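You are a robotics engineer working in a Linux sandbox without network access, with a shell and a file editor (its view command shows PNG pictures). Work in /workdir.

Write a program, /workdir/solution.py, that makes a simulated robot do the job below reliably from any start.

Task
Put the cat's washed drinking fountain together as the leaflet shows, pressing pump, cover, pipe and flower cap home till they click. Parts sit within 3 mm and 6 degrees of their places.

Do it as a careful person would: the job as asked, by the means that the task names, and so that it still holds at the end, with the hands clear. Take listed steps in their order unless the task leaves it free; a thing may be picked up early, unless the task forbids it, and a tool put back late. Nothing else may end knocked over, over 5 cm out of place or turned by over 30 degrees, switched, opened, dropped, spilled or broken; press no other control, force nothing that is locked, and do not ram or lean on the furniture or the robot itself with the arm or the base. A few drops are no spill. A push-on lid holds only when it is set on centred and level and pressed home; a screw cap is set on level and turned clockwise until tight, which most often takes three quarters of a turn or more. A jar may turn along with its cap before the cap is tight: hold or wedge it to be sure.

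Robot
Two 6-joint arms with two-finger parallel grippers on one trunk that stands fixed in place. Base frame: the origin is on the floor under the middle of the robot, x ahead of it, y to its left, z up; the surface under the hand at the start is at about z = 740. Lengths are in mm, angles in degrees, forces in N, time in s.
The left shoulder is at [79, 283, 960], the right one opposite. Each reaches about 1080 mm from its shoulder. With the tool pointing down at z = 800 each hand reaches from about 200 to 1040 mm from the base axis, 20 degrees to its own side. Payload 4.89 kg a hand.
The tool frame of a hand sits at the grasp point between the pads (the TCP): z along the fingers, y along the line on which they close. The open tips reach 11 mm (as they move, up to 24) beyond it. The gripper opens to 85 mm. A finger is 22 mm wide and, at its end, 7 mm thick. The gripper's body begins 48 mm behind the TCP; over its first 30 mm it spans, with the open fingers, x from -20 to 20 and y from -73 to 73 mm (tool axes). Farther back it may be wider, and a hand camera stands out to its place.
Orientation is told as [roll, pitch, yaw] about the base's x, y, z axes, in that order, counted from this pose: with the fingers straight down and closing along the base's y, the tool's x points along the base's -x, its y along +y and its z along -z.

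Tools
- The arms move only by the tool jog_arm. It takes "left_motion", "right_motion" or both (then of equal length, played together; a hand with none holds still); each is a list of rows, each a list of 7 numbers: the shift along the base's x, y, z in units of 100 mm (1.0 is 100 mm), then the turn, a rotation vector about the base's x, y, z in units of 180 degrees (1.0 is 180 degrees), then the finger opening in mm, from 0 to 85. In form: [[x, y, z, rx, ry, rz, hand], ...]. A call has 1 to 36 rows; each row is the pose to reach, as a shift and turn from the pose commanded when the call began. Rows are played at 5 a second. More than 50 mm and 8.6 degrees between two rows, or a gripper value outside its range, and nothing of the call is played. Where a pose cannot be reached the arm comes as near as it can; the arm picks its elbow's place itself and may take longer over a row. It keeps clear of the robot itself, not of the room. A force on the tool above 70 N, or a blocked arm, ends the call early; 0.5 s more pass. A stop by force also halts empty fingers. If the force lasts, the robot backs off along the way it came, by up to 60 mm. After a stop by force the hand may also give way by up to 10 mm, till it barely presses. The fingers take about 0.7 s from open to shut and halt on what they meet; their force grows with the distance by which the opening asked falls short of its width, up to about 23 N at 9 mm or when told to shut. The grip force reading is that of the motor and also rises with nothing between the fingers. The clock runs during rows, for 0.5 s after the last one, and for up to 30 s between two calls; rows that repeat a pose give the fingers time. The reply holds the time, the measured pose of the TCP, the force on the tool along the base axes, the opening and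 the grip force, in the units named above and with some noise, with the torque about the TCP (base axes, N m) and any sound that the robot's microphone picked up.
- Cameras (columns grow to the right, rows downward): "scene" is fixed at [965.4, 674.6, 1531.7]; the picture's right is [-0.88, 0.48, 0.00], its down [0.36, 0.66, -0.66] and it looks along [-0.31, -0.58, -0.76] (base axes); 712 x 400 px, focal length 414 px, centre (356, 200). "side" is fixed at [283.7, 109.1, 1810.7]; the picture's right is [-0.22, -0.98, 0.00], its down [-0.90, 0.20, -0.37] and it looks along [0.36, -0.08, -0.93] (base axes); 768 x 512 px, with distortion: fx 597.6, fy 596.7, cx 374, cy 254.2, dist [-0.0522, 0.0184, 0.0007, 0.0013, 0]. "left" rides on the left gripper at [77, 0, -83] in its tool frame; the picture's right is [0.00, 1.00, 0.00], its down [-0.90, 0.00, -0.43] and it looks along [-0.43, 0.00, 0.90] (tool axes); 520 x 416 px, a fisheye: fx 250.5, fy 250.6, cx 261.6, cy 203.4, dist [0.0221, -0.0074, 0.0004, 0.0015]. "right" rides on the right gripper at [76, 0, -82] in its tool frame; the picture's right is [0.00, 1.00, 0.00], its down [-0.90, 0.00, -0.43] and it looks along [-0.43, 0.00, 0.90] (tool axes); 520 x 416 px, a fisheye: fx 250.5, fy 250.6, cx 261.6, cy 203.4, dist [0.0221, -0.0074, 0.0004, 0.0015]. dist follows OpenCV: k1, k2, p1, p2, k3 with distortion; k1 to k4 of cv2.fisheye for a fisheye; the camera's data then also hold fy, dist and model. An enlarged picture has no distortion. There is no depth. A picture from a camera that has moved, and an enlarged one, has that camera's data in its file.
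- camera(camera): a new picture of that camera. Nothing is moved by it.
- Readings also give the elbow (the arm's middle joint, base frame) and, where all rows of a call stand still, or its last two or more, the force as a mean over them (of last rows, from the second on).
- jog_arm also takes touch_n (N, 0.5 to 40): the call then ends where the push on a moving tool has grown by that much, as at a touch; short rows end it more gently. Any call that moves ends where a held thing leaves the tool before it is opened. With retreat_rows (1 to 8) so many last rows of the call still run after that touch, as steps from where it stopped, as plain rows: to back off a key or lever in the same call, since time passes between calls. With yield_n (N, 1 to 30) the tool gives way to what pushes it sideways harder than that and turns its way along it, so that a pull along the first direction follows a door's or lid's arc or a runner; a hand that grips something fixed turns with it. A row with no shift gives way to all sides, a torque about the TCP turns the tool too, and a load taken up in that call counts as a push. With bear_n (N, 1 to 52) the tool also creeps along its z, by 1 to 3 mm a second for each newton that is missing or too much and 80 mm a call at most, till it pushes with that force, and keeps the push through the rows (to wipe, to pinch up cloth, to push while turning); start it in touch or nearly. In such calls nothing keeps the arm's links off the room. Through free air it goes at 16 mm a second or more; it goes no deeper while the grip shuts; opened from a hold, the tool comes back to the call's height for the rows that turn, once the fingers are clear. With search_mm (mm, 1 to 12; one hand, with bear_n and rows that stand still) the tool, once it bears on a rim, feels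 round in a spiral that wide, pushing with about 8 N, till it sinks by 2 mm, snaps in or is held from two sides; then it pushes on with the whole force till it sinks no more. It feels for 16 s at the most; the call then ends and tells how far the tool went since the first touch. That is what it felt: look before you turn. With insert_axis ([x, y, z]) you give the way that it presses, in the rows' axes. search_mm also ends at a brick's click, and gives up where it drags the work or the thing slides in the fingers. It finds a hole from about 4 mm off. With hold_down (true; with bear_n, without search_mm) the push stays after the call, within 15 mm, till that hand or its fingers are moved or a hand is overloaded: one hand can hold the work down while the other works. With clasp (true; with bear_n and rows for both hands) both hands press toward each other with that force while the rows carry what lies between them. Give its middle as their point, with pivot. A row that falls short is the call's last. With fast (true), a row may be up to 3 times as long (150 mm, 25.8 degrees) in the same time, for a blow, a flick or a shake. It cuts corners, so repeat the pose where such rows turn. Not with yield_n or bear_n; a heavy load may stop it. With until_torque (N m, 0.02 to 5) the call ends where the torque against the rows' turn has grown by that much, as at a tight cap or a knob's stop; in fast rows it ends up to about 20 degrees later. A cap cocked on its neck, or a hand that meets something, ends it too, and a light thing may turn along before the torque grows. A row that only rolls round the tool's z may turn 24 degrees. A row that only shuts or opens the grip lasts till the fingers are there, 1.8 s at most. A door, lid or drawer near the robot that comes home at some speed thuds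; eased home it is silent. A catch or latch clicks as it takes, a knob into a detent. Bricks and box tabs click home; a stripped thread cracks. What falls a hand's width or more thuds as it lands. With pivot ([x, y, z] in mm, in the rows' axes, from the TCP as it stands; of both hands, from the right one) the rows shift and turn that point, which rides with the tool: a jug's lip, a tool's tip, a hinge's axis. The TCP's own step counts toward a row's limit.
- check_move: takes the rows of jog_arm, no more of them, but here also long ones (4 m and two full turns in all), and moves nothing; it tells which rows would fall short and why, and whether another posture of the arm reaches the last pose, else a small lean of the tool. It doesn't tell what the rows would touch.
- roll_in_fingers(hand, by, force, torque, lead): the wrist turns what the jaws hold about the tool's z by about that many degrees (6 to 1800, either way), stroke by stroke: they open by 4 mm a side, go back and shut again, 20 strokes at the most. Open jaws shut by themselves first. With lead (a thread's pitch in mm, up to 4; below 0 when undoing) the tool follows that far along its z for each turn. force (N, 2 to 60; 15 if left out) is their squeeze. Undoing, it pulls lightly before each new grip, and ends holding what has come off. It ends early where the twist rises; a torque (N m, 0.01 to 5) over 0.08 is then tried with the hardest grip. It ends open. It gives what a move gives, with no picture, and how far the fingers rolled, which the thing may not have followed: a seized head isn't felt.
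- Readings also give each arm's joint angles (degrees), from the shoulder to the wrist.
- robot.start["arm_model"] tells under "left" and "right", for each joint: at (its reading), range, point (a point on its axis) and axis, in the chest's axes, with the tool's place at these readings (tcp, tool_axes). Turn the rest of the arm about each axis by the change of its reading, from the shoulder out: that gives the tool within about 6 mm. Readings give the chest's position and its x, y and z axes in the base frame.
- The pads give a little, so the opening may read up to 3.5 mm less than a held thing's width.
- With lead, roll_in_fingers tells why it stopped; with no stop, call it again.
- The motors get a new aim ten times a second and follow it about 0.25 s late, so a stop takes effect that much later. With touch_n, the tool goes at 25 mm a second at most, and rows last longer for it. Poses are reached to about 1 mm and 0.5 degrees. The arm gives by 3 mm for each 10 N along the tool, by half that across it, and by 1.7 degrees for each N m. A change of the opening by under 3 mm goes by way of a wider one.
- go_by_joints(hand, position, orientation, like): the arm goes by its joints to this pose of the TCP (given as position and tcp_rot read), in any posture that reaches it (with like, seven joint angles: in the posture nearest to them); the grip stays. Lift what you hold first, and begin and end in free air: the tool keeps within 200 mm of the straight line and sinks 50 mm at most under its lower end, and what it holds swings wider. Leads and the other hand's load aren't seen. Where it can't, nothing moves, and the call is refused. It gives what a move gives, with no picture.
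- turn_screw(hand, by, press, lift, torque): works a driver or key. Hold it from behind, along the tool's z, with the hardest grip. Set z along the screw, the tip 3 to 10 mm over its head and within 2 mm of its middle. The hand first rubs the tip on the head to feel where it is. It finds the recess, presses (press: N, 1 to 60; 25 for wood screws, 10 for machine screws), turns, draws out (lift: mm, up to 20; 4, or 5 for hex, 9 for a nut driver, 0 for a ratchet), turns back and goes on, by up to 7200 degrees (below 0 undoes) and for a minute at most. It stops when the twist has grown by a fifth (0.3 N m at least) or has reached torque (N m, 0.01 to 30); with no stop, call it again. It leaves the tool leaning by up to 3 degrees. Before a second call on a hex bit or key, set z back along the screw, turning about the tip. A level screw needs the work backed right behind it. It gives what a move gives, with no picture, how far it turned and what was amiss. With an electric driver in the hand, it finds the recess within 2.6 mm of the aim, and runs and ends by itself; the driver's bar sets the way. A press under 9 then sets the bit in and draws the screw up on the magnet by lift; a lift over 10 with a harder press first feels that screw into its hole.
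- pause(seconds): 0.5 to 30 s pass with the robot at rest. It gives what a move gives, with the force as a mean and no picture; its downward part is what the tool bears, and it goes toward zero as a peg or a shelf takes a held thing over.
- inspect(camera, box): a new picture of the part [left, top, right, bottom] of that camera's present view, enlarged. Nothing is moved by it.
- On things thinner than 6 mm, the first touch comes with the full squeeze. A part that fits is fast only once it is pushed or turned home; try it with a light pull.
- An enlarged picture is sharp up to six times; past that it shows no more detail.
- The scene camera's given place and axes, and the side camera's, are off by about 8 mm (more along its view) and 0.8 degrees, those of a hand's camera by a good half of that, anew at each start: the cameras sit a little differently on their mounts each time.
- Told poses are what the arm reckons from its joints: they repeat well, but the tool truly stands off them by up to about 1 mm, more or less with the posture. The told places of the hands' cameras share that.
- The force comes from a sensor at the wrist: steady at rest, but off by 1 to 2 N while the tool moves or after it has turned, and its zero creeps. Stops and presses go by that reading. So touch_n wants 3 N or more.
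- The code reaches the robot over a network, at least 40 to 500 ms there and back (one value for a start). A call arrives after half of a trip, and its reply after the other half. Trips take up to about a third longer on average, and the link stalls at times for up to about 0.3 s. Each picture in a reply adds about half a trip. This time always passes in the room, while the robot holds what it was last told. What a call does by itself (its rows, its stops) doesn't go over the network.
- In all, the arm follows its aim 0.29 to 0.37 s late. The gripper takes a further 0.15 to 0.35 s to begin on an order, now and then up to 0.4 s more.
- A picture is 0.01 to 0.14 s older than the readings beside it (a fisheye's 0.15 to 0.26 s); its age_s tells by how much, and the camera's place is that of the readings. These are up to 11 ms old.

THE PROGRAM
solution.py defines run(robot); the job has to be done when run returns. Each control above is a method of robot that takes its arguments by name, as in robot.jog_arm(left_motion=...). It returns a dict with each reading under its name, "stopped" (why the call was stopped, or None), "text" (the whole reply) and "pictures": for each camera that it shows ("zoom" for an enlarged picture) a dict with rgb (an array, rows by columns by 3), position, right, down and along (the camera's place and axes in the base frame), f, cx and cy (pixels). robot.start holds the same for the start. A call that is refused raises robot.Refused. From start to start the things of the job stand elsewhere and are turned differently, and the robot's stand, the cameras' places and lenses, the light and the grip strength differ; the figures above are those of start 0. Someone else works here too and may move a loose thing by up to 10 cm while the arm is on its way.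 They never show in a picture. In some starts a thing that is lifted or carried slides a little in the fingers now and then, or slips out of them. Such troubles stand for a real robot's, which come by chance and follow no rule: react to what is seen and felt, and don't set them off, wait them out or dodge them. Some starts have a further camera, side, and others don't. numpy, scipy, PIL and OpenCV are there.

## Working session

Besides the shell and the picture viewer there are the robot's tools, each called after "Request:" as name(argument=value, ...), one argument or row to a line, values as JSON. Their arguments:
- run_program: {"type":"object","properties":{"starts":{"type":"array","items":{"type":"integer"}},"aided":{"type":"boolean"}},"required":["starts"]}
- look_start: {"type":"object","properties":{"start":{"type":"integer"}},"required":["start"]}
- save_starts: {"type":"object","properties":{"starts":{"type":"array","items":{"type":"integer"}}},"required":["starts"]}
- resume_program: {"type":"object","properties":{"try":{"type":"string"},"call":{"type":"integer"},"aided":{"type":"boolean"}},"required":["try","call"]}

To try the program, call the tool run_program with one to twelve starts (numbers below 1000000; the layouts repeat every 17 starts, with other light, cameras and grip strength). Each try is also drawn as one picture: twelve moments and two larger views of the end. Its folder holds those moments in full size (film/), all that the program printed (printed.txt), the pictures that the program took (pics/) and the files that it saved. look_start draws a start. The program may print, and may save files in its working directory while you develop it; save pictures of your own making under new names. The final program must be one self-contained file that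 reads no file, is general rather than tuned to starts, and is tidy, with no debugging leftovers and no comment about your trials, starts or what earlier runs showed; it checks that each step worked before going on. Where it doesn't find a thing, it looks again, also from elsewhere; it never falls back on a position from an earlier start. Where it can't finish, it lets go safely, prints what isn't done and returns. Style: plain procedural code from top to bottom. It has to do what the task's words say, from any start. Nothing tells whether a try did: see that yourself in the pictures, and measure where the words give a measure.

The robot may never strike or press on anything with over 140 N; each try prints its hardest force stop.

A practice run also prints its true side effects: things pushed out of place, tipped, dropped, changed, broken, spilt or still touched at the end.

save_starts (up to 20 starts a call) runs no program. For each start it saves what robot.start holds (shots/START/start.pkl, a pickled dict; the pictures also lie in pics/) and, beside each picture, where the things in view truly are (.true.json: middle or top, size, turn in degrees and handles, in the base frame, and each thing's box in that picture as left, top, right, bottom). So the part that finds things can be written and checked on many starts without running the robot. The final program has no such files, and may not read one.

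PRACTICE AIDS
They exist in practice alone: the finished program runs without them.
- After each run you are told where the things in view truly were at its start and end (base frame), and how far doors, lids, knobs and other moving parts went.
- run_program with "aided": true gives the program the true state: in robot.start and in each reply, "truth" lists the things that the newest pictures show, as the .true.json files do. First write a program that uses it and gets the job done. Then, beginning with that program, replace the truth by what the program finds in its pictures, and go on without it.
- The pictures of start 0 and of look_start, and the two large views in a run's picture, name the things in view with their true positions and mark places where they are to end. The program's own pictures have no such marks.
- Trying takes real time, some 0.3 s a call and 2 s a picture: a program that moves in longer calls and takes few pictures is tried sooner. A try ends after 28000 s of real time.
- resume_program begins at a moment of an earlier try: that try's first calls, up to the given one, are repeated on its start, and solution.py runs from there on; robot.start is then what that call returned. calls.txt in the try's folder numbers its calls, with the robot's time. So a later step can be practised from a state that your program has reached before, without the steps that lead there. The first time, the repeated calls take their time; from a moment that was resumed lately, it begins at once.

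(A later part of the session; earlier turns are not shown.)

```bash
cd /workdir; cat src/hooks.py; cat tools/core.py; cat tools/t10.py; cat tools/mont.py; ls tools exp
```

```text
# ---------------------------------------------------------------- practice hooks (not in the final program)
import pickle, time, traceback, os, base64
np.set_printoptions(precision=2, suppress=True, linewidth=200)
_LOG = open('log.txt', 'w'); _STATE = {'t': 0, 'calls': 0, 'shots': [], 'truth': None}
_RESUME = None


def note(*a):
    if isinstance(a[0], str) and a[0] == 'cand': return
    print(f"[{_STATE['calls']} {_STATE['t']:.0f}s]", *[np.round(x, 2) if isinstance(x, float) else x for x in a], file=_LOG, flush=True)


def snapshot(view, items, text):
    im = view['picture']['rgb'][:, :, ::-1].copy()
    for kind, pose in items:
        for u in shown_edges(view, kind, pose, every=3)[1]:
            cv2.circle(im, (int((u[0] - .5) * 16), int((u[1] - .5) * 16)), 14, (0, 0, 255), -1, cv2.LINE_AA, 4)
    text = f"{_STATE['calls']} {text}"
    cv2.putText(im, text, (4, 26), 0, 0.9, (0, 0, 0), 5); cv2.putText(im, text, (4, 26), 0, 0.9, (0, 255, 255), 2)
    n = len(_STATE['shots']); _STATE['shots'].append(text)
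    cv2.imwrite(f"s{n:03d}_{text.split()[1]}.jpg", im, [1, 88])
    p = dict(view['picture']); p['rgb'] = cv2.imencode('.png', p['rgb'])[1]
    pickle.dump(({**{k: view.get(k) for k in ('camera', 'tool', 'opening', 'aim')}, 'picture': p}, items, text), open(f"s{n:03d}.pkl", 'wb'))


def checkpoint(job, name):
    keep = {k: v for k, v in job.items() if k not in ('robot', 'reply')}
    keep['arms'] = {h: {k: v for k, v in a.items() if k in ('correction', 'opening')} for h, a in job['arms'].items()}
    pickle.dump(keep, open(f"ck_{_STATE['calls']}_{name}.pkl", 'wb'))
    note('checkpoint', name)
    if _STATE['truth']:
        B = [t for t in _STATE['truth'] if 'bowl' in t['name']]
        for t in _STATE['truth']:
            if name in t['name'] or name == 'setback' or (name == 'survey' and 'bowl' in t['name']): note('  truth', t['name'], t['centre'], t['foot_top_z'], 'tilt', t['tilt'], 'yaw', t['yaw'], 'bowl', B and B[0]['centre'])


def restore(job):
    if _RESUME is None: return False
    keep = pickle.loads(base64.b64decode(_RESUME))
    for h, a in keep.pop('arms').items(): job['arms'][h].update(a)
    job.update(keep)
    return True


class _Spy:
    def __init__(self, robot):
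        self._r = robot; self.start = robot.start; self.Refused = robot.Refused
        if _RESUME: self.start = dict(robot.start, pictures={h: robot.camera(camera=h)['pictures'][h] for h in HANDS})
    def __getattr__(self, name):
        def call(**kw):
            _STATE['calls'] += 1
            r = getattr(self._r, name)(**kw)
            _STATE['t'] = r.get('time', _STATE['t'])
            if r.get('truth'): _STATE['truth'] = r['truth']
            extra = {k: v for k, v in kw.items() if not k.endswith('_motion')}
            odd = {k: v for k, v in r.items() if not k.startswith(('left', 'right', 'chest', 'stopped in')) and k not in ('time', 'text', 'pictures', 'truth', 'arm_model') and v}
            if odd.get('stopped'): odd['stopped'] = odd['stopped'][:70]
            if name != 'jog_arm' and odd: note('   ' + name, odd)
            if name == 'jog_arm' and odd:
                h = 'left' if 'left_motion' in kw else 'right'
                note('   jog', extra, 'F', r[h + '_force'], 'w', r[h + '_gripper_width'], 'z', r[h + '_position'][2], odd)
            return r
        return call


_run = run
def run(robot):
    t0 = time.process_time()
    try:
        _run(_Spy(robot))
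    except Exception:
        note(traceback.format_exc()); print(traceback.format_exc()[-120:])
    print('sim', _STATE['t'], 'cpu', round(time.process_time() - t0), 'calls', _STATE['calls'])
import glob,sys,pickle,json,time,os
sys.path.insert(0,'/workdir/tools'); from mont import mont
for _f in sorted(glob.glob('/workdir/src/[1-9]_*.py')): exec(compile(open(_f).read(),_f,'exec'))
np.set_printoptions(precision=2,suppress=True,linewidth=170)
def overlay(view,items,sc=1,im=None,text=''):
    im=view['picture']['rgb'][:,:,::-1].copy()
    if sc!=1: im=cv2.resize(im,None,fx=sc,fy=sc,interpolation=cv2.INTER_CUBIC)
    for kind,pose in items:
        for u in shown_edges(view,kind,pose,every=2)[1]: cv2.circle(im,(int((u[0]*sc-.5)*16),int((u[1]*sc-.5)*16)),12,(0,0,255),-1,cv2.LINE_AA,4)
    cv2.putText(im,text,(4,18),0,0.55,(0,0,0),3); cv2.putText(im,text,(4,18),0,0.55,(0,255,255),1)
    return im
NAMES={'pump motor':'motor','pump impeller':'impeller','pump cover':'cover','foam sleeve':'sleeve','riser pipe':'pipe','filter tray':'tray','carbon filter pod':'pod','fountain lid':'lid','leaf collar':'collar','petal ring':'ring','flower cap':'cap','fountain bowl':'bowl','fountain parts board':'board','cat fountain leaflet':'leaflet'}
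def truth_of(s):
    T={}
    for g in glob.glob(f'/workdir/shots/{s%17}/pics/*.true.json'):
        for t in json.load(open(g))['things']: T[(t['name'],tuple(t['centre']))]=dict(t,kind=NAMES.get(t['name'],t['name']))
    return list(T.values())
VERB=[False]
def note(*a):
    if VERB[0] or a[0] not in ('cand',): print(*a)
def snapshot(*a): pass
def load_shot(f):
    v,items,text=pickle.load(open(f,'rb')); p=dict(v['picture']); p['rgb']=cv2.imdecode(p['rgb'],1)
    return dict(new_view(p,v['camera'],v['tool'],v['opening']),aim=v['aim']),items,text
from core import *
print({k:np.round(side_stances(k)).tolist() for k in SHAPES})
ims=[]
VERB[0]=len(sys.argv)>2
for s in map(int,sys.argv[1].split(',')):
    D=pickle.load(open(f'/workdir/runs/005_start{s}/data.pkl','rb'))
    V=[dict(new_view(d['picture'],d['camera'],d['tool'],d['opening']),aim=d['at']) for d in D['survey'] if not d['big']]
    t0=time.time(); S=busy_spots(D['board'],V); print(s,len(S),time.time()-t0)
    F=find_parts(D['board'],V,ORDER,[('bowl',D['bowl'])]); print('time',time.time()-t0)
    T=truth_of(s)
    for k,p in F:
        t=min([t for t in T if t['kind']==k],key=lambda t:np.linalg.norm(middle_of(k,p)-t['centre']))
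        print(f"{k} {np.linalg.norm(middle_of(k,p)-t['centre']):.0f} {tilt_of(p):.0f}/{t['tilt']}",end=' | ')
    print(len(F))
    for v in V:
        im=overlay(v,F)
        for w,p in S:
            if w is v: cv2.circle(im,tuple(map(int,pixels(v,p))),7,(255,0,255),2)
        ims.append(im)
mont(ims[:12],'/workdir/v/a.png',4,0.8)
import sys, cv2, numpy as np
def mont(files, out, cols, scale=1.0):
    ims=[cv2.imread(f) if isinstance(f,str) else f for f in files]
    ims=[i for i in ims if i is not None]
    h=max(i.shape[0] for i in ims); w=max(i.shape[1] for i in ims)
    rows=(len(ims)+cols-1)//cols
    M=np.zeros((rows*h,cols*w,3),np.uint8)
    for k,i in enumerate(ims):
        r,c=divmod(k,cols); M[r*h:r*h+i.shape[0],c*w:c*w+i.shape[1]]=i
    if scale!=1: M=cv2.resize(M,None,fx=scale,fy=scale,interpolation=cv2.INTER_AREA if scale<1 else cv2.INTER_CUBIC)
    cv2.imwrite(out,M)
if __name__=='__main__':
    mont(sys.argv[4:],sys.argv[1],int(sys.argv[2]),float(sys.argv[3]))
exp:
e1.py
e10.py
e11.py
e12.py
e13.py
e14.py
e15.py
e2.py
e3.py
e4.py
e5.py
e6.py
e7.py
e8.py
e9.py

tools:
build.sh
core.py
exp.sh
lab.py
mont.py
plot.py
show1.py
t1.py
t10.py
t11.py
t12.py
t13.py
t14.py
t15.py
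t16.py
t17.py
t18.py
t19.py
t2.py
t20.py
t21.py
t22.py
t3.py
t4.py
t5.py
t6.py
t7.py
t8.py
t9.py
```

```bash
cd /workdir; sed -n '1,400p' runs/041_start6/log.txt | awk -F'[][ ]' '$2>=285 && $2<=420' | cut -c1-220 | grep -v truth | head -90; ls runs/041_start6 | grep held | tr '\n' ' '
```

```text
[290 472s] ease pod 1:0.0/0.0/0.0@-0.1,-0.1,-0.2 2:0.1/-0.0/0.1@0.1,0.2,-0.1 3:-0.0/0.1/0.1@-0.0,-0.2,-0.3 4:0.1/0.2/0.2@-0.1,0.0,-0.3 5:0.2/0.1/0.1@-0.3,0.1,-0.3 6:0.1/0.1/-0.1@-0.2,-0.2,-0.4 7:0.1/0.0/-0.2@-0.2,-0.1,0.
[290 472s] down pod [-0.01 -0.11  1.72]
[294 478s] placed pod 0.71 [0.07 0.48 0.37] 0.2 0
[294 478s] checkpoint pod
[294 478s] plan pod left 25.6 lean 16 pitch 16 59.8
[296 484s] loose pod 0.7 [ 308.59 -291.3   752.86] 0.1
[298 486s] loose pod 0.7 [ 308.92 -291.65  752.73] 0.1
[301 494s] gripped pod 45.6 38.0 miss [-0.24 -0.4   0.13]
[304 497s] held pod 0.71 [ 8.01 -1.19 29.94] moved [ 0.75 -1.1   0.43] [ 0.09  0.16 -0.03]
[306 502s] sight bowl 0.72 [-0.39  0.11  0.  ] [ 683.83 -125.82  752.5 ]
[307 502s] mate tray 0.71 [ 0.28  0.1  -0.02] [-0.22  0.04  0.  ]
[309 506s] settle [ 0.45 -0.18  0.  ] [ 0.46 -0.12] [-0.09  0.11 -0.  ]
[310 507s] settle [-0.05  0.22  0.  ] [-0.04  0.18] [-0.09  0.11 -0.  ]
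[313 512s] held pod 0.28 [ 7.98 -1.24 30.14] moved [-0.03 -0.05  0.2 ] [ 0.05 -0.06 -0.01]
[313 512s] SETBACK the pod doesn't show in the fingers
[313 512s] checkpoint setback
[316 517s] sight bowl 0.72 [ 0.24 -0.12  0.28] [ 684.06 -125.94  752.79]
[317 517s] mate tray 0.72 [-0.19 -0.04 -0.06] [-0.11  0.07  0.  ]
[319 520s] settle [0.13 0.49 0.  ] [0.19 0.44] [-0.09  0.11 -0.  ]
[320 522s] settle [0.23 0.19 0.  ] [0.19 0.14] [-0.09  0.11 -0.  ]
[323 527s] held pod 0.28 [ 7.99 -1.24 30.18] moved [-0.02 -0.05  0.24] [ 0.08  0.01 -0.02]
[323 527s] SETBACK the pod doesn't show in the fingers
[323 527s] checkpoint setback
[326 532s] sight bowl 0.74 [-0.33 -0.3  -0.19] [ 683.73 -126.24  752.6 ]
[327 532s] mate tray 0.71 [0.26 0.35 0.18] [-0.2   0.05  0.  ]
[329 536s] settle [ 0.22 -0.4   0.  ] [ 0.23 -0.26] [-0.09  0.11 -0.  ]
[330 538s] settle [-0.18  0.5   0.  ] [-0.17  0.54] [-0.09  0.11 -0.  ]
[331 539s] settle [-0.08  0.2  -0.  ] [-0.07  0.24] [-0.09  0.11 -0.  ]
[334 545s] held pod 0.26 [ 8.   -1.25 30.16] moved [-0.01 -0.06  0.22] [ 0.1   0.05 -0.03]
[334 545s] SETBACK the pod doesn't show in the fingers
[334 545s] checkpoint setback
[335 549s] aside pod [534.13 -89.23 784.69] True
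[337 557s]    jog {'touch_n': 6} F [0.4, 0.1, 0.0] w 45.6 z 783.0 {'stopped': 'stopped in row 22 (left hand): the force on the tool changed by as muc'}
[340 563s] plan pod left 14.5 lean 0 pitch 0 59.8
[342 566s] loose pod 0.76 [534.61 -91.12 752.94] 0.0
[344 568s] loose pod 0.76 [534.7  -90.96 752.71] 0.0
[347 574s] gripped pod 45.6 37.0 miss [-0.19  0.24  0.15]
[350 578s] held pod 0.67 [ 0.66 -1.22 31.57] moved [ 1.01 -1.21  3.48] [0.23 0.01 0.  ]
[352 581s] sight bowl 0.65 [0.25 0.36 0.3 ] [ 683.98 -125.88  752.9 ]
[353 581s] mate tray 0.76 [-0.11 -0.36 -0.05] [-0.1   0.03  0.  ]
[355 585s] settle [0.24 0.14 0.  ] [0.12 0.08] [ 0.04 -0.14  0.  ]
[356 587s] settle [ 0.24 -0.06  0.  ] [ 0.22 -0.02] [ 0.04 -0.14  0.  ]
[358 591s] held pod 0.67 [ 0.56 -1.27 31.67] moved [-0.1  -0.04  0.09] [ 0.03 -0.09  0.  ]
[358 591s] lined up pod [-0.18 -0.04  6.04] 0.2
[367 604s] ease pod 1:0.0/0.0/0.0@0.1,0.0,0.0 2:-0.0/-0.0/-0.0@-0.0,0.1,0.2 3:-0.0/-0.1/-0.2@0.0,0.2,0.1 4:-0.1/-0.1/-0.3@0.0,-0.1,0.0 5:0.0/-0.1/-0.2@-0.0,0.3,-0.2 6:0.0/0.0/-0.2@-0.2,0.1,0.0 7:-0.1/0.2/0.3@-0.0,0.3,0.1
[367 604s] down pod [-0.08  0.11  2.74]
[371 610s] placed pod 0.69 [ 0.39 -0.15 -0.16] 0.5 0
[371 610s] checkpoint pod
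[371 610s] plan pod left 27.1 lean 16 pitch 16 59.8
[373 615s] loose pod 0.71 [970.03 200.12 740.15] 0.0
[375 618s] loose pod 0.77 [969.82 200.24 740.46] 0.0
[378 624s] gripped pod 45.1 37.5 miss [-0.03 -0.36  0.1 ]
[381 628s] held pod 0.73 [ 6.86 -1.23 30.41] moved [-0.   -1.52  0.81] [ 0.1  -0.09 -0.03]
[383 632s] sight bowl 0.71 [-0.2  -0.25 -0.21] [ 683.78 -126.13  752.69]
[384 632s] mate tray 0.72 [ 0.11 -0.09  0.04] [-0.18  0.04  0.  ]
[386 636s] settle [-0.11  0.08  0.  ] [-0.18 -0.05] [ 0.18 -0.15 -0.  ]
[389 640s] held pod 0.27 [ 6.98 -1.21 30.23] moved [ 0.13  0.02 -0.18] [-0.09 -0.03  0.03]
[389 640s] SETBACK the pod doesn't show in the fingers
[389 640s] checkpoint setback
[392 645s] sight bowl 0.74 [ 0.21  0.07 -0.05] [ 684.   -126.06  752.64]
[393 645s] mate tray 0.67 [ 0.01 -0.1   0.07] [-0.16  0.1   0.  ]
[395 649s] settle [ 0.27 -0.3   0.  ] [ 0.14 -0.35] [ 0.18 -0.15 -0.  ]
[396 650s] settle [ 0.43 -0.03  0.  ] [0.54 0.15] [-0.23  0.12  0.06]
[397 652s] settle [ 0.13 -0.13 -0.  ] [ 0.14 -0.15] [-0.23  0.12  0.06]
[400 657s] held pod 0.26 [ 6.93 -1.22 30.22] moved [ 0.08  0.01 -0.19] [-0.04 -0.17  0.01]
[400 657s] SETBACK the pod doesn't show in the fingers
[400 657s] checkpoint setback
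[403 662s] sight bowl 0.75 [-0.02 -0.07  0.3 ] [ 683.97 -126.13  752.94]
[404 662s] mate tray 0.69 [-0.1   0.09  0.01] [-0.1   0.09  0.  ]
[406 666s] settle [-0.37 -0.38 -0.  ] [-0.29 -0.2 ] [-0.23  0.12 -0.  ]
[407 668s] settle [0.24 0.3  0.  ] [0.11 0.1 ] [ 0.11 -0.08 -0.09]
[408 669s] settle [0.24 0.   0.  ] [0.21 0.  ] [ 0.11 -0.08 -0.09]
[411 675s] held pod 0.26 [ 6.93 -1.21 30.28] moved [ 0.08  0.02 -0.13] [-0.06 -0.11  0.02]
[411 675s] SETBACK the pod doesn't show in the fingers
[411 675s] checkpoint setback
[412 679s] aside pod [533.33 -88.37 784.83] True
[414 687s]    jog {'touch_n': 6} F [0.3, 0.5, 0.4] w 45.1 z 783.2 {'stopped': 'stopped in row 23 (left hand): the force on the tool changed by as muc'}
[417 693s] plan pod left 19.3 lean 0 pitch 0 59.8
[419 696s] loose pod 0.77 [534.72 -91.13 752.71] 0.0
s022_held.jpg s024_held.jpg s028_held.jpg s031_held.jpg s035_held.jpg s038_held.jpg s042_held.jpg s045_held.jpg s049_held.jpg s052_held.jpg s058_held.jpg s061_held.jpg s065_held.jpg s068_held.jpg s072_held.jpg s075_held.jpg s076_held.jpg s079_held.jpg s080_held.jpg s083_held.jpg s084_held.jpg s087_held.jpg s090_held.jpg s094_held.jpg s097_held.jpg s098_held.jpg s101_held.jpg s102_held.jpg s105_held.jpg s106_held.jpg s109_held.jpg s112_held.jpg s116_held.jpg s119_held.jpg s123_held.jpg s126_held.jpg s129_held.jpg s132_held.jpg s135_held.jpg s140_held.jpg s143_held.jpg s161_held.jpg s164_held.jpg s168_held.jpg s171_held.jpg s175_held.jpg s178_held.jpg s182_held.jpg s185_held.jpg s189_held.jpg s192_held.jpg s196_held.jpg s199_held.jpg s205_held.jpg s208_held.jpg s212_held.jpg s215_held.jpg 
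```

```bash
cd /workdir; grep -n -A60 "plan pod" runs/041_start8/log.txt | tail -120 | cut -c1-200 | grep -v "truth" | head -100; ls runs/041_start8 | tr '\n' ' ' | cut -c1-3000
```

```text
167:[314 510s] plan pod left 13.5 lean 1 pitch 0 59.8
168-[316 516s] loose pod 0.69 [845.51 232.65 753.19] 0.0
169-[318 518s] loose pod 0.72 [845.6  232.75 752.32] 0.0
170-[321 525s] gripped pod 45.6 20.1 miss [ 0.92 -0.25  0.24]
171-[324 528s] held pod 0.72 [-0.62 -0.16 28.57] moved [-0.32 -0.39  0.09] [ 0.37 -0.04  0.  ]
172-[326 532s] sight bowl 0.52 [-0.34 -0.46 -0.37] [ 683.79 -125.95  752.61]
173-[327 532s] mate tray 0.61 [ 0.99 -0.17 -0.03] [ 0.09  0.23 -0.  ]
174-[329 536s] settle [ 0.07  0.52 -0.  ] [0.1  0.43] [-0.01  0.07 -0.  ]
175-[330 538s] settle [-0.63 -0.28 -0.  ] [-0.6  -0.27] [-0.01  0.07 -0.  ]
176-[331 539s] settle [-0.33 -0.18 -0.  ] [-0.3  -0.17] [-0.01  0.07 -0.  ]
177-[333 544s] held pod 0.66 [-0.66 -0.16 28.61] moved [-0.04 -0.    0.04] [-0.05 -0.06 -0.  ]
178-[333 544s] lined up pod [ 0.47 -0.22  5.57] 0.1
179-[342 556s] ease pod 1:0.0/0.0/0.0@-0.1,0.3,-0.1 2:0.1/-0.1/-0.4@-0.1,0.0,0.1 3:-0.4/0.1/0.1@0.1,0.1,-0.1 4:-0.1/-0.1/-0.2@0.0,-0.1,-0.1 5:-0.1/-0.1/0.1@0.0,0.1,-0.2 6:-0.2/-0.0/-0.1@-0.1,0.1,-0.3 
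180-[342 556s] down pod [ 0.47 -0.12  1.97]
181-[346 562s] placed pod 0.6 [-0.44 -0.54  1.08] 1.1 0
182-[346 562s] checkpoint pod
186:[346 562s] plan pod left 16.0 lean 7 pitch 0 59.8
187-[348 566s] loose pod 0.67 [747.64 160.41 752.86] 0.0
188-[350 568s] loose pod 0.7 [747.57 160.76 752.4 ] 0.0
189-[353 575s] gripped pod 46.1 19.3 miss [ 0.25 -0.07  0.66]
190-[356 579s] held pod 0.71 [-0.1  -0.16 28.98] moved [-0.39 -0.17  0.28] [ 0.28 -0.08 -0.  ]
191-[358 582s] sight bowl 0.53 [ 0.26  0.55 -0.19] [ 684.05 -125.39  752.42]
192-[359 582s] mate tray 0.57 [-0.09 -0.18 -0.01] [-0.1   0.09  0.  ]
193-[361 586s] settle [-0.2  -0.16 -0.  ] [-0.18 -0.04] [-0.18 -0.01  0.  ]
194-[362 588s] settle [ 0.4   0.14 -0.  ] [0.42 0.16] [-0.18 -0.01  0.  ]
195-[363 590s] settle [-0.1   0.04  0.  ] [-0.08  0.06] [-0.18 -0.01  0.  ]
196-[365 594s] held pod 0.66 [-0.1  -0.15 29.03] moved [0.   0.01 0.05] [-0.01  0.02  0.  ]
197-[365 594s] lined up pod [0.01 0.06 5.95] 0.2
198-[374 606s] ease pod 1:0.0/0.0/0.0@0.0,0.1,-0.2 2:-0.1/-0.1/0.1@0.1,-0.0,-0.2 3:0.5/-0.4/-0.1@0.2,-0.1,-0.1 4:0.4/-0.6/-0.0@0.0,0.2,-0.3 5:0.4/-0.7/-0.3@0.0,0.2,0.7 6:0.2/-0.2/0.1@0.1,0.1,-0.2 7:0.
199-[374 606s] down pod [ 0.11 -0.04  1.85]
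200-[378 612s] placed pod 0.62 [0.32 0.02 0.72] 0.9 0
201-[378 612s] checkpoint pod
205:[378 612s] plan pod left 18.5 lean 8 pitch 8 59.8
206-[380 616s] loose pod 0.63 [ 317.49 -214.71  753.27] 0.0
207-[382 618s] loose pod 0.63 [ 317.4 -214.7  752.5] 0.1
208-[385 625s] gripped pod 45.2 19.8 miss [0.4  0.45 0.24]
209-[388 629s] held pod 0.73 [ 3.37 -0.06 29.92] moved [0.28 0.34 0.36] [-0.13 -0.08  0.02]
210-[389 631s]    jog {} F [-0.9, 0.7, -0.5] w 0.0 z 942.4 {'stopped': 'stopped in row 8 (left hand): the held thing left the tool; the comman', 'heard': 'thud'}
211-[389 631s] SETBACK the left arm was stopped: stopped in row 8 (left hand): the held thing left the tool; the commanded pose is now the measured one
212-[389 631s] checkpoint setback
229-[408 652s] found lid 0.75 [ 540. -273.  766.] 0
230-[408 652s] found ring 0.9 [ 454. -125.  759.] 0
231-[408 652s] found collar 0.75 [964. 205. 751.] 12
232-[408 652s] found cap 0.66 [814. 165. 760.] 5
233-[408 652s] checkpoint survey
235-[408 652s] SETBACK the pod wasn't found
236-[408 652s] checkpoint setback
252-[427 676s] found lid 0.69 [ 540. -274.  766.] 0
253-[427 676s] found ring 0.9 [ 454. -124.  759.] 0
254-[427 676s] found collar 0.71 [965. 205. 751.] 12
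255-[427 676s] found cap 0.6 [814. 166. 760.] 4
256-[427 676s] checkpoint survey
258-[427 676s] SETBACK the pod wasn't found
259-[427 676s] checkpoint setback
calls.txt ck_104_impeller.pkl ck_138_cover.pkl ck_171_sleeve.pkl ck_206_pipe.pkl ck_239_pressed_pipe.pkl ck_244_setback.pkl ck_263_survey.pkl ck_314_tray.pkl ck_346_pod.pkl ck_36_survey.pkl ck_378_pod.pkl ck_389_setback.pkl ck_408_setback.pkl ck_408_survey.pkl ck_427_setback.pkl ck_427_survey.pkl ck_446_setback.pkl ck_446_survey.pkl ck_465_setback.pkl ck_465_survey.pkl ck_484_setback.pkl ck_484_survey.pkl ck_503_setback.pkl ck_503_survey.pkl ck_522_setback.pkl ck_522_survey.pkl ck_541_setback.pkl ck_541_survey.pkl ck_560_setback.pkl ck_560_survey.pkl ck_579_setback.pkl ck_579_survey.pkl ck_71_motor.pkl film film.png log.txt pics printed.txt s000.pkl s000_bowl.jpg s001.pkl s001_bowl.jpg s002.pkl s002_bowl.jpg s003.pkl s003_bowl.jpg s004.pkl s004_bowl.jpg s005.pkl s005_bowl.jpg s006.pkl s006_bowl.jpg s007.pkl s007_bowl.jpg s008.pkl s008_survey.jpg s009.pkl s009_survey.jpg s010.pkl s010_survey.jpg s011.pkl s011_survey.jpg s012.pkl s012_survey.jpg s013.pkl s013_survey.jpg s014.pkl s014_survey.jpg s015.pkl s015_survey.jpg s016.pkl s016_survey.jpg s017.pkl s017_survey.jpg s018.pkl s018_survey.jpg s019.pkl s019_survey.jpg s020.pkl s020_loose.jpg s021.pkl s021_loose.jpg s022.pkl s022_held.jpg s023.pkl s023_sight.jpg s024.pkl s024_held.jpg s025.pkl s025_placed.jpg s026.pkl s026_loose.jpg s027.pkl s027_loose.jpg s028.pkl s028_held.jpg s029.pkl s029_sight.jpg s030.pkl s030_mate.jpg s031.pkl s031_held.jpg s032.pkl s032_placed.jpg s033.pkl s033_loose.jpg s034.pkl s034_loose.jpg s035.pkl s035_held.jpg s036.pkl s036_sight.jpg s037.pkl s037_mate.jpg s038.pkl s038_held.jpg s039.pkl s039_placed.jpg s040.pkl s040_loose.jpg s041.pkl s041_loose.jpg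 s042.pkl s042_held.jpg s043.pkl s043_sight.jpg s044.pkl s044_mate.jpg s045.pkl s045_held.jpg s046.pkl s046_placed.jpg s047.pkl s047_loose.jpg s048.pkl s048_loose.jpg s049.pkl s049_held.jpg s050.pkl s050_sight.jpg s051.pkl s051_mate.jpg s052.pkl s052_held.jpg s053.pkl s053_placed.jpg s054.pkl s054_sight.jpg s055.pkl s055_mate.jpg s056.pkl s056_loose.jpg s057.pkl s057_loose.jpg s058.pkl s058_survey.jpg s059.pkl s059_survey.jpg s060.pkl s060_survey.jpg s061.pkl s061_survey.jpg s062.pkl s062_survey.jpg s063.pkl s063_survey.jpg s064.pkl s064_survey.jpg s065.pkl s065_survey.jpg s066.pkl s066_survey.jpg s067.pkl s067_survey.jpg s068.pkl s068_survey.jpg s069.pkl s069_survey.jpg s070.pkl s070_loose.jpg s071.pkl s071_loose.jpg s072.pkl s072_held.jpg s073.pkl s073_sight.jpg s074.pkl s074_mate.jpg s075.pkl s075_held.jpg s076.pkl s076_held.jpg s077.pkl s077_placed.jpg s078.pkl s078_loose.jpg s079.pkl s079_loose.jpg s080.pkl s080_held.jpg s081.pkl s081_sight.jpg s082.pkl s082_mate.jpg s083.pkl s083_held.jpg s084.pkl s084_placed.jpg s085.pkl s085_loose.jpg s086.pkl s086_loose.jpg s087.pkl s087_held.jpg s088.pkl s088_sight.jpg s089.pkl s089_mate.jpg s090.pkl s090_held.jpg s091.pkl s091_placed.jpg s092.pkl s092_loose.jpg s093.pkl s093_loose.jpg s094.pkl s094_held.jpg s095.pkl s095_survey.jpg s096.pkl s096_survey.jpg s097.pkl s097_survey.jp
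```

```bash
cd /workdir/runs/041_start6; python ../../tools/mont.py /workdir/v/a.png 4 0.6 s076_held.jpg s079_held.jpg s080_held.jpg s083_held.jpg s094_held.jpg s097_held.jpg s098_held.jpg s101_held.jpg; python -c "
import cv2; print(cv2.imread('s079_held.jpg').shape)"
```

```text
(520, 520, 3)
```

View /workdir/v/a.png

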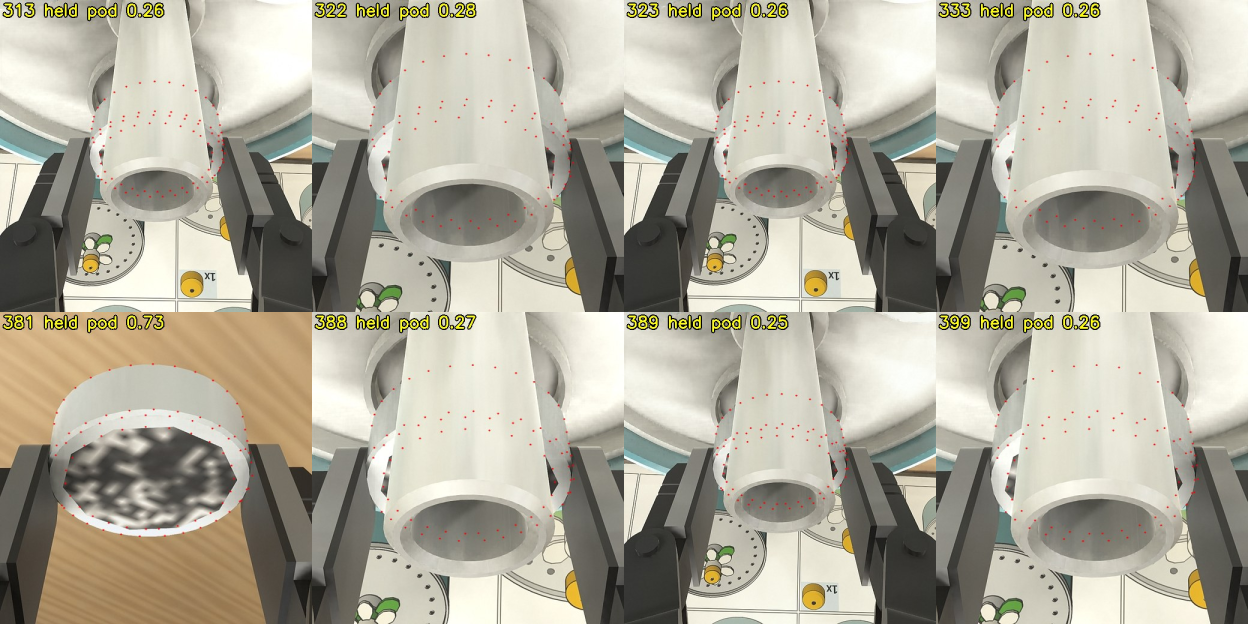

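```bash
cd /workdir/runs/041_start8; python ../../tools/mont.py /workdir/v/a.png 4 0.62 $(for i in 095 096 097 098 099 100 101 102 103 104 105 106; do echo s${i}_survey.jpg; done); sed -n 212,228p log.txt | cut -c1-200
```

```text
[389 631s] checkpoint setback
[389 631s]   truth pump impeller [684.0, -126.0, 779.0] [766.0, 792.0] tilt 0 yaw 150.0 bowl [684.0, -125.0, 788.0]
[389 631s]   truth foam sleeve [684.0, -125.0, 777.0] [762.0, 792.0] tilt 0 yaw 19.0 bowl [684.0, -125.0, 788.0]
[389 631s]   truth filter tray [685.0, -126.0, 813.0] [804.0, 823.0] tilt 0 yaw -15.0 bowl [684.0, -125.0, 788.0]
[389 631s]   truth carbon filter pod [641.0, -138.0, 814.0] [807.0, 822.0] tilt 0 yaw -81.0 bowl [684.0, -125.0, 788.0]
[389 631s]   truth carbon filter pod [697.0, -82.0, 814.0] [807.0, 822.0] tilt 0 yaw 165.0 bowl [684.0, -125.0, 788.0]
[389 631s]   truth carbon filter pod [405.0, -181.0, 772.0] [745.0, 799.0] tilt 42 yaw -18.0 bowl [684.0, -125.0, 788.0]
[389 631s]   truth fountain lid [541.0, -272.0, 765.0] [752.0, 778.0] tilt 0 yaw -135.0 bowl [684.0, -125.0, 788.0]
[389 631s]   truth leaf collar [959.0, 212.0, 751.0] [735.0, 767.0] tilt 12 yaw 124.0 bowl [684.0, -125.0, 788.0]
[389 631s]   truth petal ring [454.0, -123.0, 759.0] [752.0, 766.0] tilt 0 yaw 170.0 bowl [684.0, -125.0, 788.0]
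[389 631s]   truth pump motor [684.0, -125.0, 771.0] [758.0, 784.0] tilt 0 yaw -16.0 bowl [684.0, -125.0, 788.0]
[389 631s]   truth pump cover [684.0, -125.0, 794.0] [780.0, 807.0] tilt 0 yaw -145.0 bowl [684.0, -125.0, 788.0]
[389 631s]   truth riser pipe [684.0, -125.0, 838.0] [796.0, 880.0] tilt 0 yaw -134.0 bowl [684.0, -125.0, 788.0]
[389 631s]   truth flower cap [814.0, 166.0, 760.0] [752.0, 767.0] tilt 0 yaw -39.0 bowl [684.0, -125.0, 788.0]
[389 631s]   truth fountain bowl [684.0, -125.0, 788.0] [752.0, 824.0] tilt 0 yaw -135.0 bowl [684.0, -125.0, 788.0]
[389 631s]   truth fountain parts board [647.0, -89.0, 754.0] [740.0, 768.0] tilt 0 yaw -135.0 bowl [684.0, -125.0, 788.0]
[389 631s]   truth cat fountain leaflet [838.0, -351.0, 873.0] [740.0, 1005.0] tilt 0 yaw -147.0 bowl [684.0, -125.0, 788.0]
```

View /workdir/v/a.png

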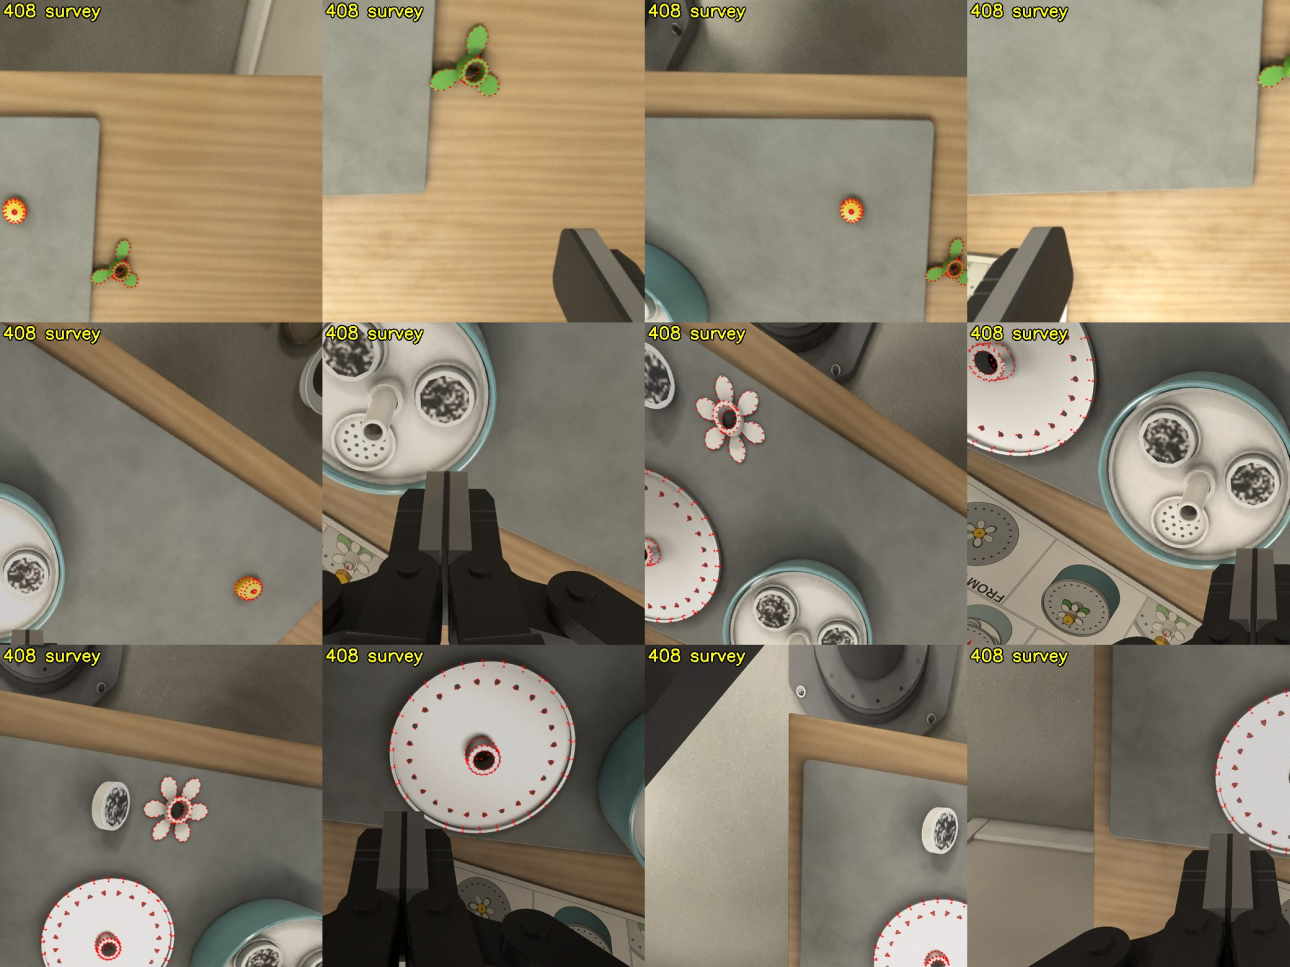

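```bash
cd /workdir/runs; for f in 0*/log.txt; do if grep -q "left the tool\|has slipped" $f; then echo "== $f"; grep -B4 -A1 "left the tool'\|left the tool; the comman'\|has slipped" $f | grep -v truth | cut -c1-170; fi; done | head -120
```

```text
== 029_start1/log.txt
== 041_start14/log.txt
== 041_start7/log.txt
[435 753s] loose collar 0.82 [911.18  12.63 750.57] 0.1
[437 756s] loose collar 0.78 [910.97  12.91 750.39] 0.0
[440 764s] gripped collar 26.0 38.7 miss [-0.03 -0.07 -0.26]
[442 767s]    jog {} F [0.2, -0.2, -0.4] w 0.0 z 939.7 {'heard': 'thud'}
[442 767s] SETBACK the collar has slipped
[442 767s] checkpoint setback
== 041_start8/log.txt
[380 616s] loose pod 0.63 [ 317.49 -214.71  753.27] 0.0
[382 618s] loose pod 0.63 [ 317.4 -214.7  752.5] 0.1
[385 625s] gripped pod 45.2 19.8 miss [0.4  0.45 0.24]
[388 629s] held pod 0.73 [ 3.37 -0.06 29.92] moved [0.28 0.34 0.36] [-0.13 -0.08  0.02]
[389 631s]    jog {} F [-0.9, 0.7, -0.5] w 0.0 z 942.4 {'stopped': 'stopped in row 8 (left hand): the held thing left the tool; the comman', 'heard': 'thud'}
[389 631s] SETBACK the left arm was stopped: stopped in row 8 (left hand): the held thing left the tool; the commanded pose is now the measured one
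```

```bash
cd /workdir/runs; for s in 3 4 6 7 8 9 10 14; do echo "== $s"; grep "SETBACK\|nudge\|pop" 041_start$s/log.txt | cut -c1-130 | uniq -f2 | head -24; done
```

```text
== 3
== 4
[473 748s] nudge [0.77 0.46 0.  ]
[486 765s] nudge [ 0.51  0.61 -0.  ]
[501 784s] nudge [0.24 0.78 0.  ]
[501 784s] SETBACK the lid doesn't go in
[590 920s] nudge [ 0.95  0.24 -0.  ]
[638 986s] nudge [ 0.76  0.66 -0.  ]
[651 1001s] nudge [ 0.21 -0.78  0.  ]
== 6
[313 512s] SETBACK the pod doesn't show in the fingers
[475 783s]    jog {'touch_n': 7} F [-0.1, 0.0, -1.8] w 30.1 z 854.9 {'heard': 'pop'}
[631 1066s] SETBACK the pod isn't where it was
[838 1381s] SETBACK the ring isn't in its place
== 7
[68 134s] SETBACK the impeller wasn't found
[442 767s] SETBACK the collar has slipped
== 8
[244 395s] SETBACK the tray isn't where it was
[295 480s] nudge [-0.34 -0.78 -0.  ]
[389 631s] SETBACK the left arm was stopped: stopped in row 8 (left hand): the held thing left the tool; the commanded pose is now
[408 652s] SETBACK the pod wasn't found
== 9
== 10
== 14
[418 658s] SETBACK the left arm was stopped: stopped in row 11 (left hand): the held thing left the tool; the commanded pose is no
```

```bash
cd /workdir/runs; grep -n -B5 -A3 "thud" 029_start1/log.txt 041_start14/log.txt | grep -v truth | cut -c1-220; grep -l thud 0*/log.txt; grep -n -A20 "SETBACK the collar has" 041_start7/log.txt | grep "collar" | cut -c1-200;  grep -n -A20 "SETBACK the left" 041_start14/log.txt | grep "collar" | cut -c1-200; sed -n 1,30p 041_start8/calls.txt | cut -c1-200; sed -n 385,392p 041_start8/calls.txt | cut -c1-300
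```

```text
029_start1/log.txt-253-[387 693s]    jog {'touch_n': 6} F [-0.1, 0.4, 0.8] w 45.6 z 782.7 {'stopped': 'stopped in row 22 (left hand): the force on the tool changed by as muc'}
029_start1/log.txt-254-[390 700s] plan pod right 16.5 lean 0 pitch 0 59.8
029_start1/log.txt-255-[393 708s] loose pod 0.71 [ 570.51 -123.37  752.6 ] 0.0
029_start1/log.txt-256-[395 711s] loose pod 0.71 [ 570.27 -123.38  752.3 ] 0.0
029_start1/log.txt-257-[398 719s] gripped pod 45.6 22.0 miss [-0.26  0.69  0.06]
029_start1/log.txt:258:[400 723s]    jog {} F [0.6, 0.1, 0.3] w 0.0 z 939.7 {'stopped': 'stopped in row 5 (right hand): the held thing left the tool; the comma', 'heard': 'thud'}
029_start1/log.txt-259-[400 723s] SETBACK the right arm was stopped: stopped in row 5 (right hand): the held thing left the tool; the commanded pose is now the measured one
029_start1/log.txt-260-[400 723s] checkpoint setback
--
041_start14/log.txt-211-[406 635s] plan collar left 29.0 lean 24 pitch 24 40
041_start14/log.txt-212-[409 642s] loose collar 0.74 [941.57  54.11 751.13] 0.1
041_start14/log.txt-213-[411 645s] loose collar 0.75 [940.91  54.18 751.34] 0.1
041_start14/log.txt-214-[414 652s] gripped collar 25.9 38.9 miss [-0.2   0.01  0.49]
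041_start14/log.txt-215-[417 655s] held collar 0.8 [ 9.43 -0.56 29.62] moved [ 0.31 -0.78  0.23] [ 1.22  0.09 -0.54]
041_start14/log.txt:216:[418 658s]    jog {} F [0.1, -0.2, -0.5] w 0.0 z 934.0 {'stopped': 'stopped in row 11 (left hand): the held thing left the tool; the comma', 'heard': 'thud'}
041_start14/log.txt-217-[418 658s] SETBACK the left arm was stopped: stopped in row 11 (left hand): the held thing left the tool; the commanded pose is now the measured one
041_start14/log.txt-218-[418 658s] checkpoint setback
029_start1/log.txt
041_start14/log.txt
041_start7/log.txt
041_start8/log.txt
247:[442 767s] SETBACK the collar has slipped
256-[442 767s]   truth leaf collar [903.0, 1.0, 759.0] [752.0, 766.0] tilt 0 yaw -109.0 bowl [649.0, -231.0, 788.0]
265-[461 788s] found collar 0.81 [907.   8. 756.] 1
226-[418 658s]   truth leaf collar [791.0, -87.0, 759.0] [752.0, 766.0] tilt 0 yaw -106.0 bowl [684.0, -196.0, 788.0]
236-[437 676s] found collar 0.8 [792. -81. 756.] 1
1 3.1 s jog_arm
2 7.0 s jog_arm
3 7.2 s inspect
4 11.1 s jog_arm
5 11.2 s inspect
6 13.9 s jog_arm
7 14.1 s inspect
8 18.2 s jog_arm
9 18.3 s inspect
10 23.4 s jog_arm
11 26.6 s jog_arm
12 26.7 s inspect
13 30.6 s jog_arm
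14 30.8 s inspect
15 33.5 s jog_arm
16 33.7 s inspect
17 37.8 s jog_arm
18 37.9 s inspect
19 41.7 s jog_arm
20 41.8 s camera
21 43.9 s jog_arm
22 44.1 s inspect
23 44.3 s inspect
24 44.5 s inspect
25 44.7 s inspect
26 47.3 s jog_arm
27 47.4 s inspect
28 47.7 s inspect
29 47.9 s inspect
30 48.1 s inspect
385 625.1 s jog_arm
386 626.9 s jog_arm
387 628.6 s jog_arm
388 628.8 s inspect
389 631.2 s jog_arm
390 633.2 s jog_arm
391 634.5 s jog_arm
392 637.1 s jog_arm
```

```bash
cd /workdir/runs; for s in 3 4 6 7 8 9 10 14; do echo "== $s"; grep "held" 041_start$s/log.txt | grep -v jog | python -c "
import sys,re
for l in sys.stdin:
    m=re.findall(r'\[([^\]]*)\]',l)
    if len(m)<4: continue
    mv=[float(x) for x in m[2].split()]; sw=[float(x) for x in m[3].split()]
    if max(map(abs,mv))>2.0 or max(map(abs,sw))>3: print(l.strip()[:140])
"; done; grep -c . 041_start*/printed.txt
```

```text
== 3
== 4
[479 756s] held lid 0.68 [ 0.53 -0.6  39.88] moved [0.28 0.05 4.82] [-0.13  0.04  0.  ]
== 6
[350 578s] held pod 0.67 [ 0.66 -1.22 31.57] moved [ 1.01 -1.21  3.48] [0.23 0.01 0.  ]
== 7
[121 243s] held impeller 0.69 [-0.2   0.76 45.23] moved [-0.44  0.31  3.04] [-0.89 -0.13 -0.01]
[478 818s] held collar 0.77 [ 5.94  0.52 26.54] moved [ 0.35 -0.2  -2.8 ] [ 0.95 -3.28 -0.21]
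== 8
== 9
[86 180s] held impeller 0.75 [ 5.17  0.37 45.58] moved [ 0.36 -0.07  2.77] [ 0.18  0.06 -0.02]
[153 297s] held sleeve 0.8 [-0.79  0.4  26.05] moved [-0.36  0.01 -2.66] [-0.11  0.11  0.  ]
[398 729s] held lid 0.65 [-0.26  0.5  38.57] moved [-0.14 -0.09  3.7 ] [ 0.07 -0.12  0.  ]
== 10
[82 143s] held impeller 0.61 [-1.44  0.36 43.47] moved [-1.41  0.36  2.01] [-0.    0.97  0.01]
[491 734s] held cap 0.84 [-0.19  0.39 29.16] moved [-0.18 -0.01  2.27] [-0.2  -0.06  0.  ]
== 14
041_start10/printed.txt:2
041_start14/printed.txt:3
041_start3/printed.txt:2
041_start4/printed.txt:3
041_start6/printed.txt:10
041_start7/printed.txt:4
041_start8/printed.txt:14
041_start9/printed.txt:2
```

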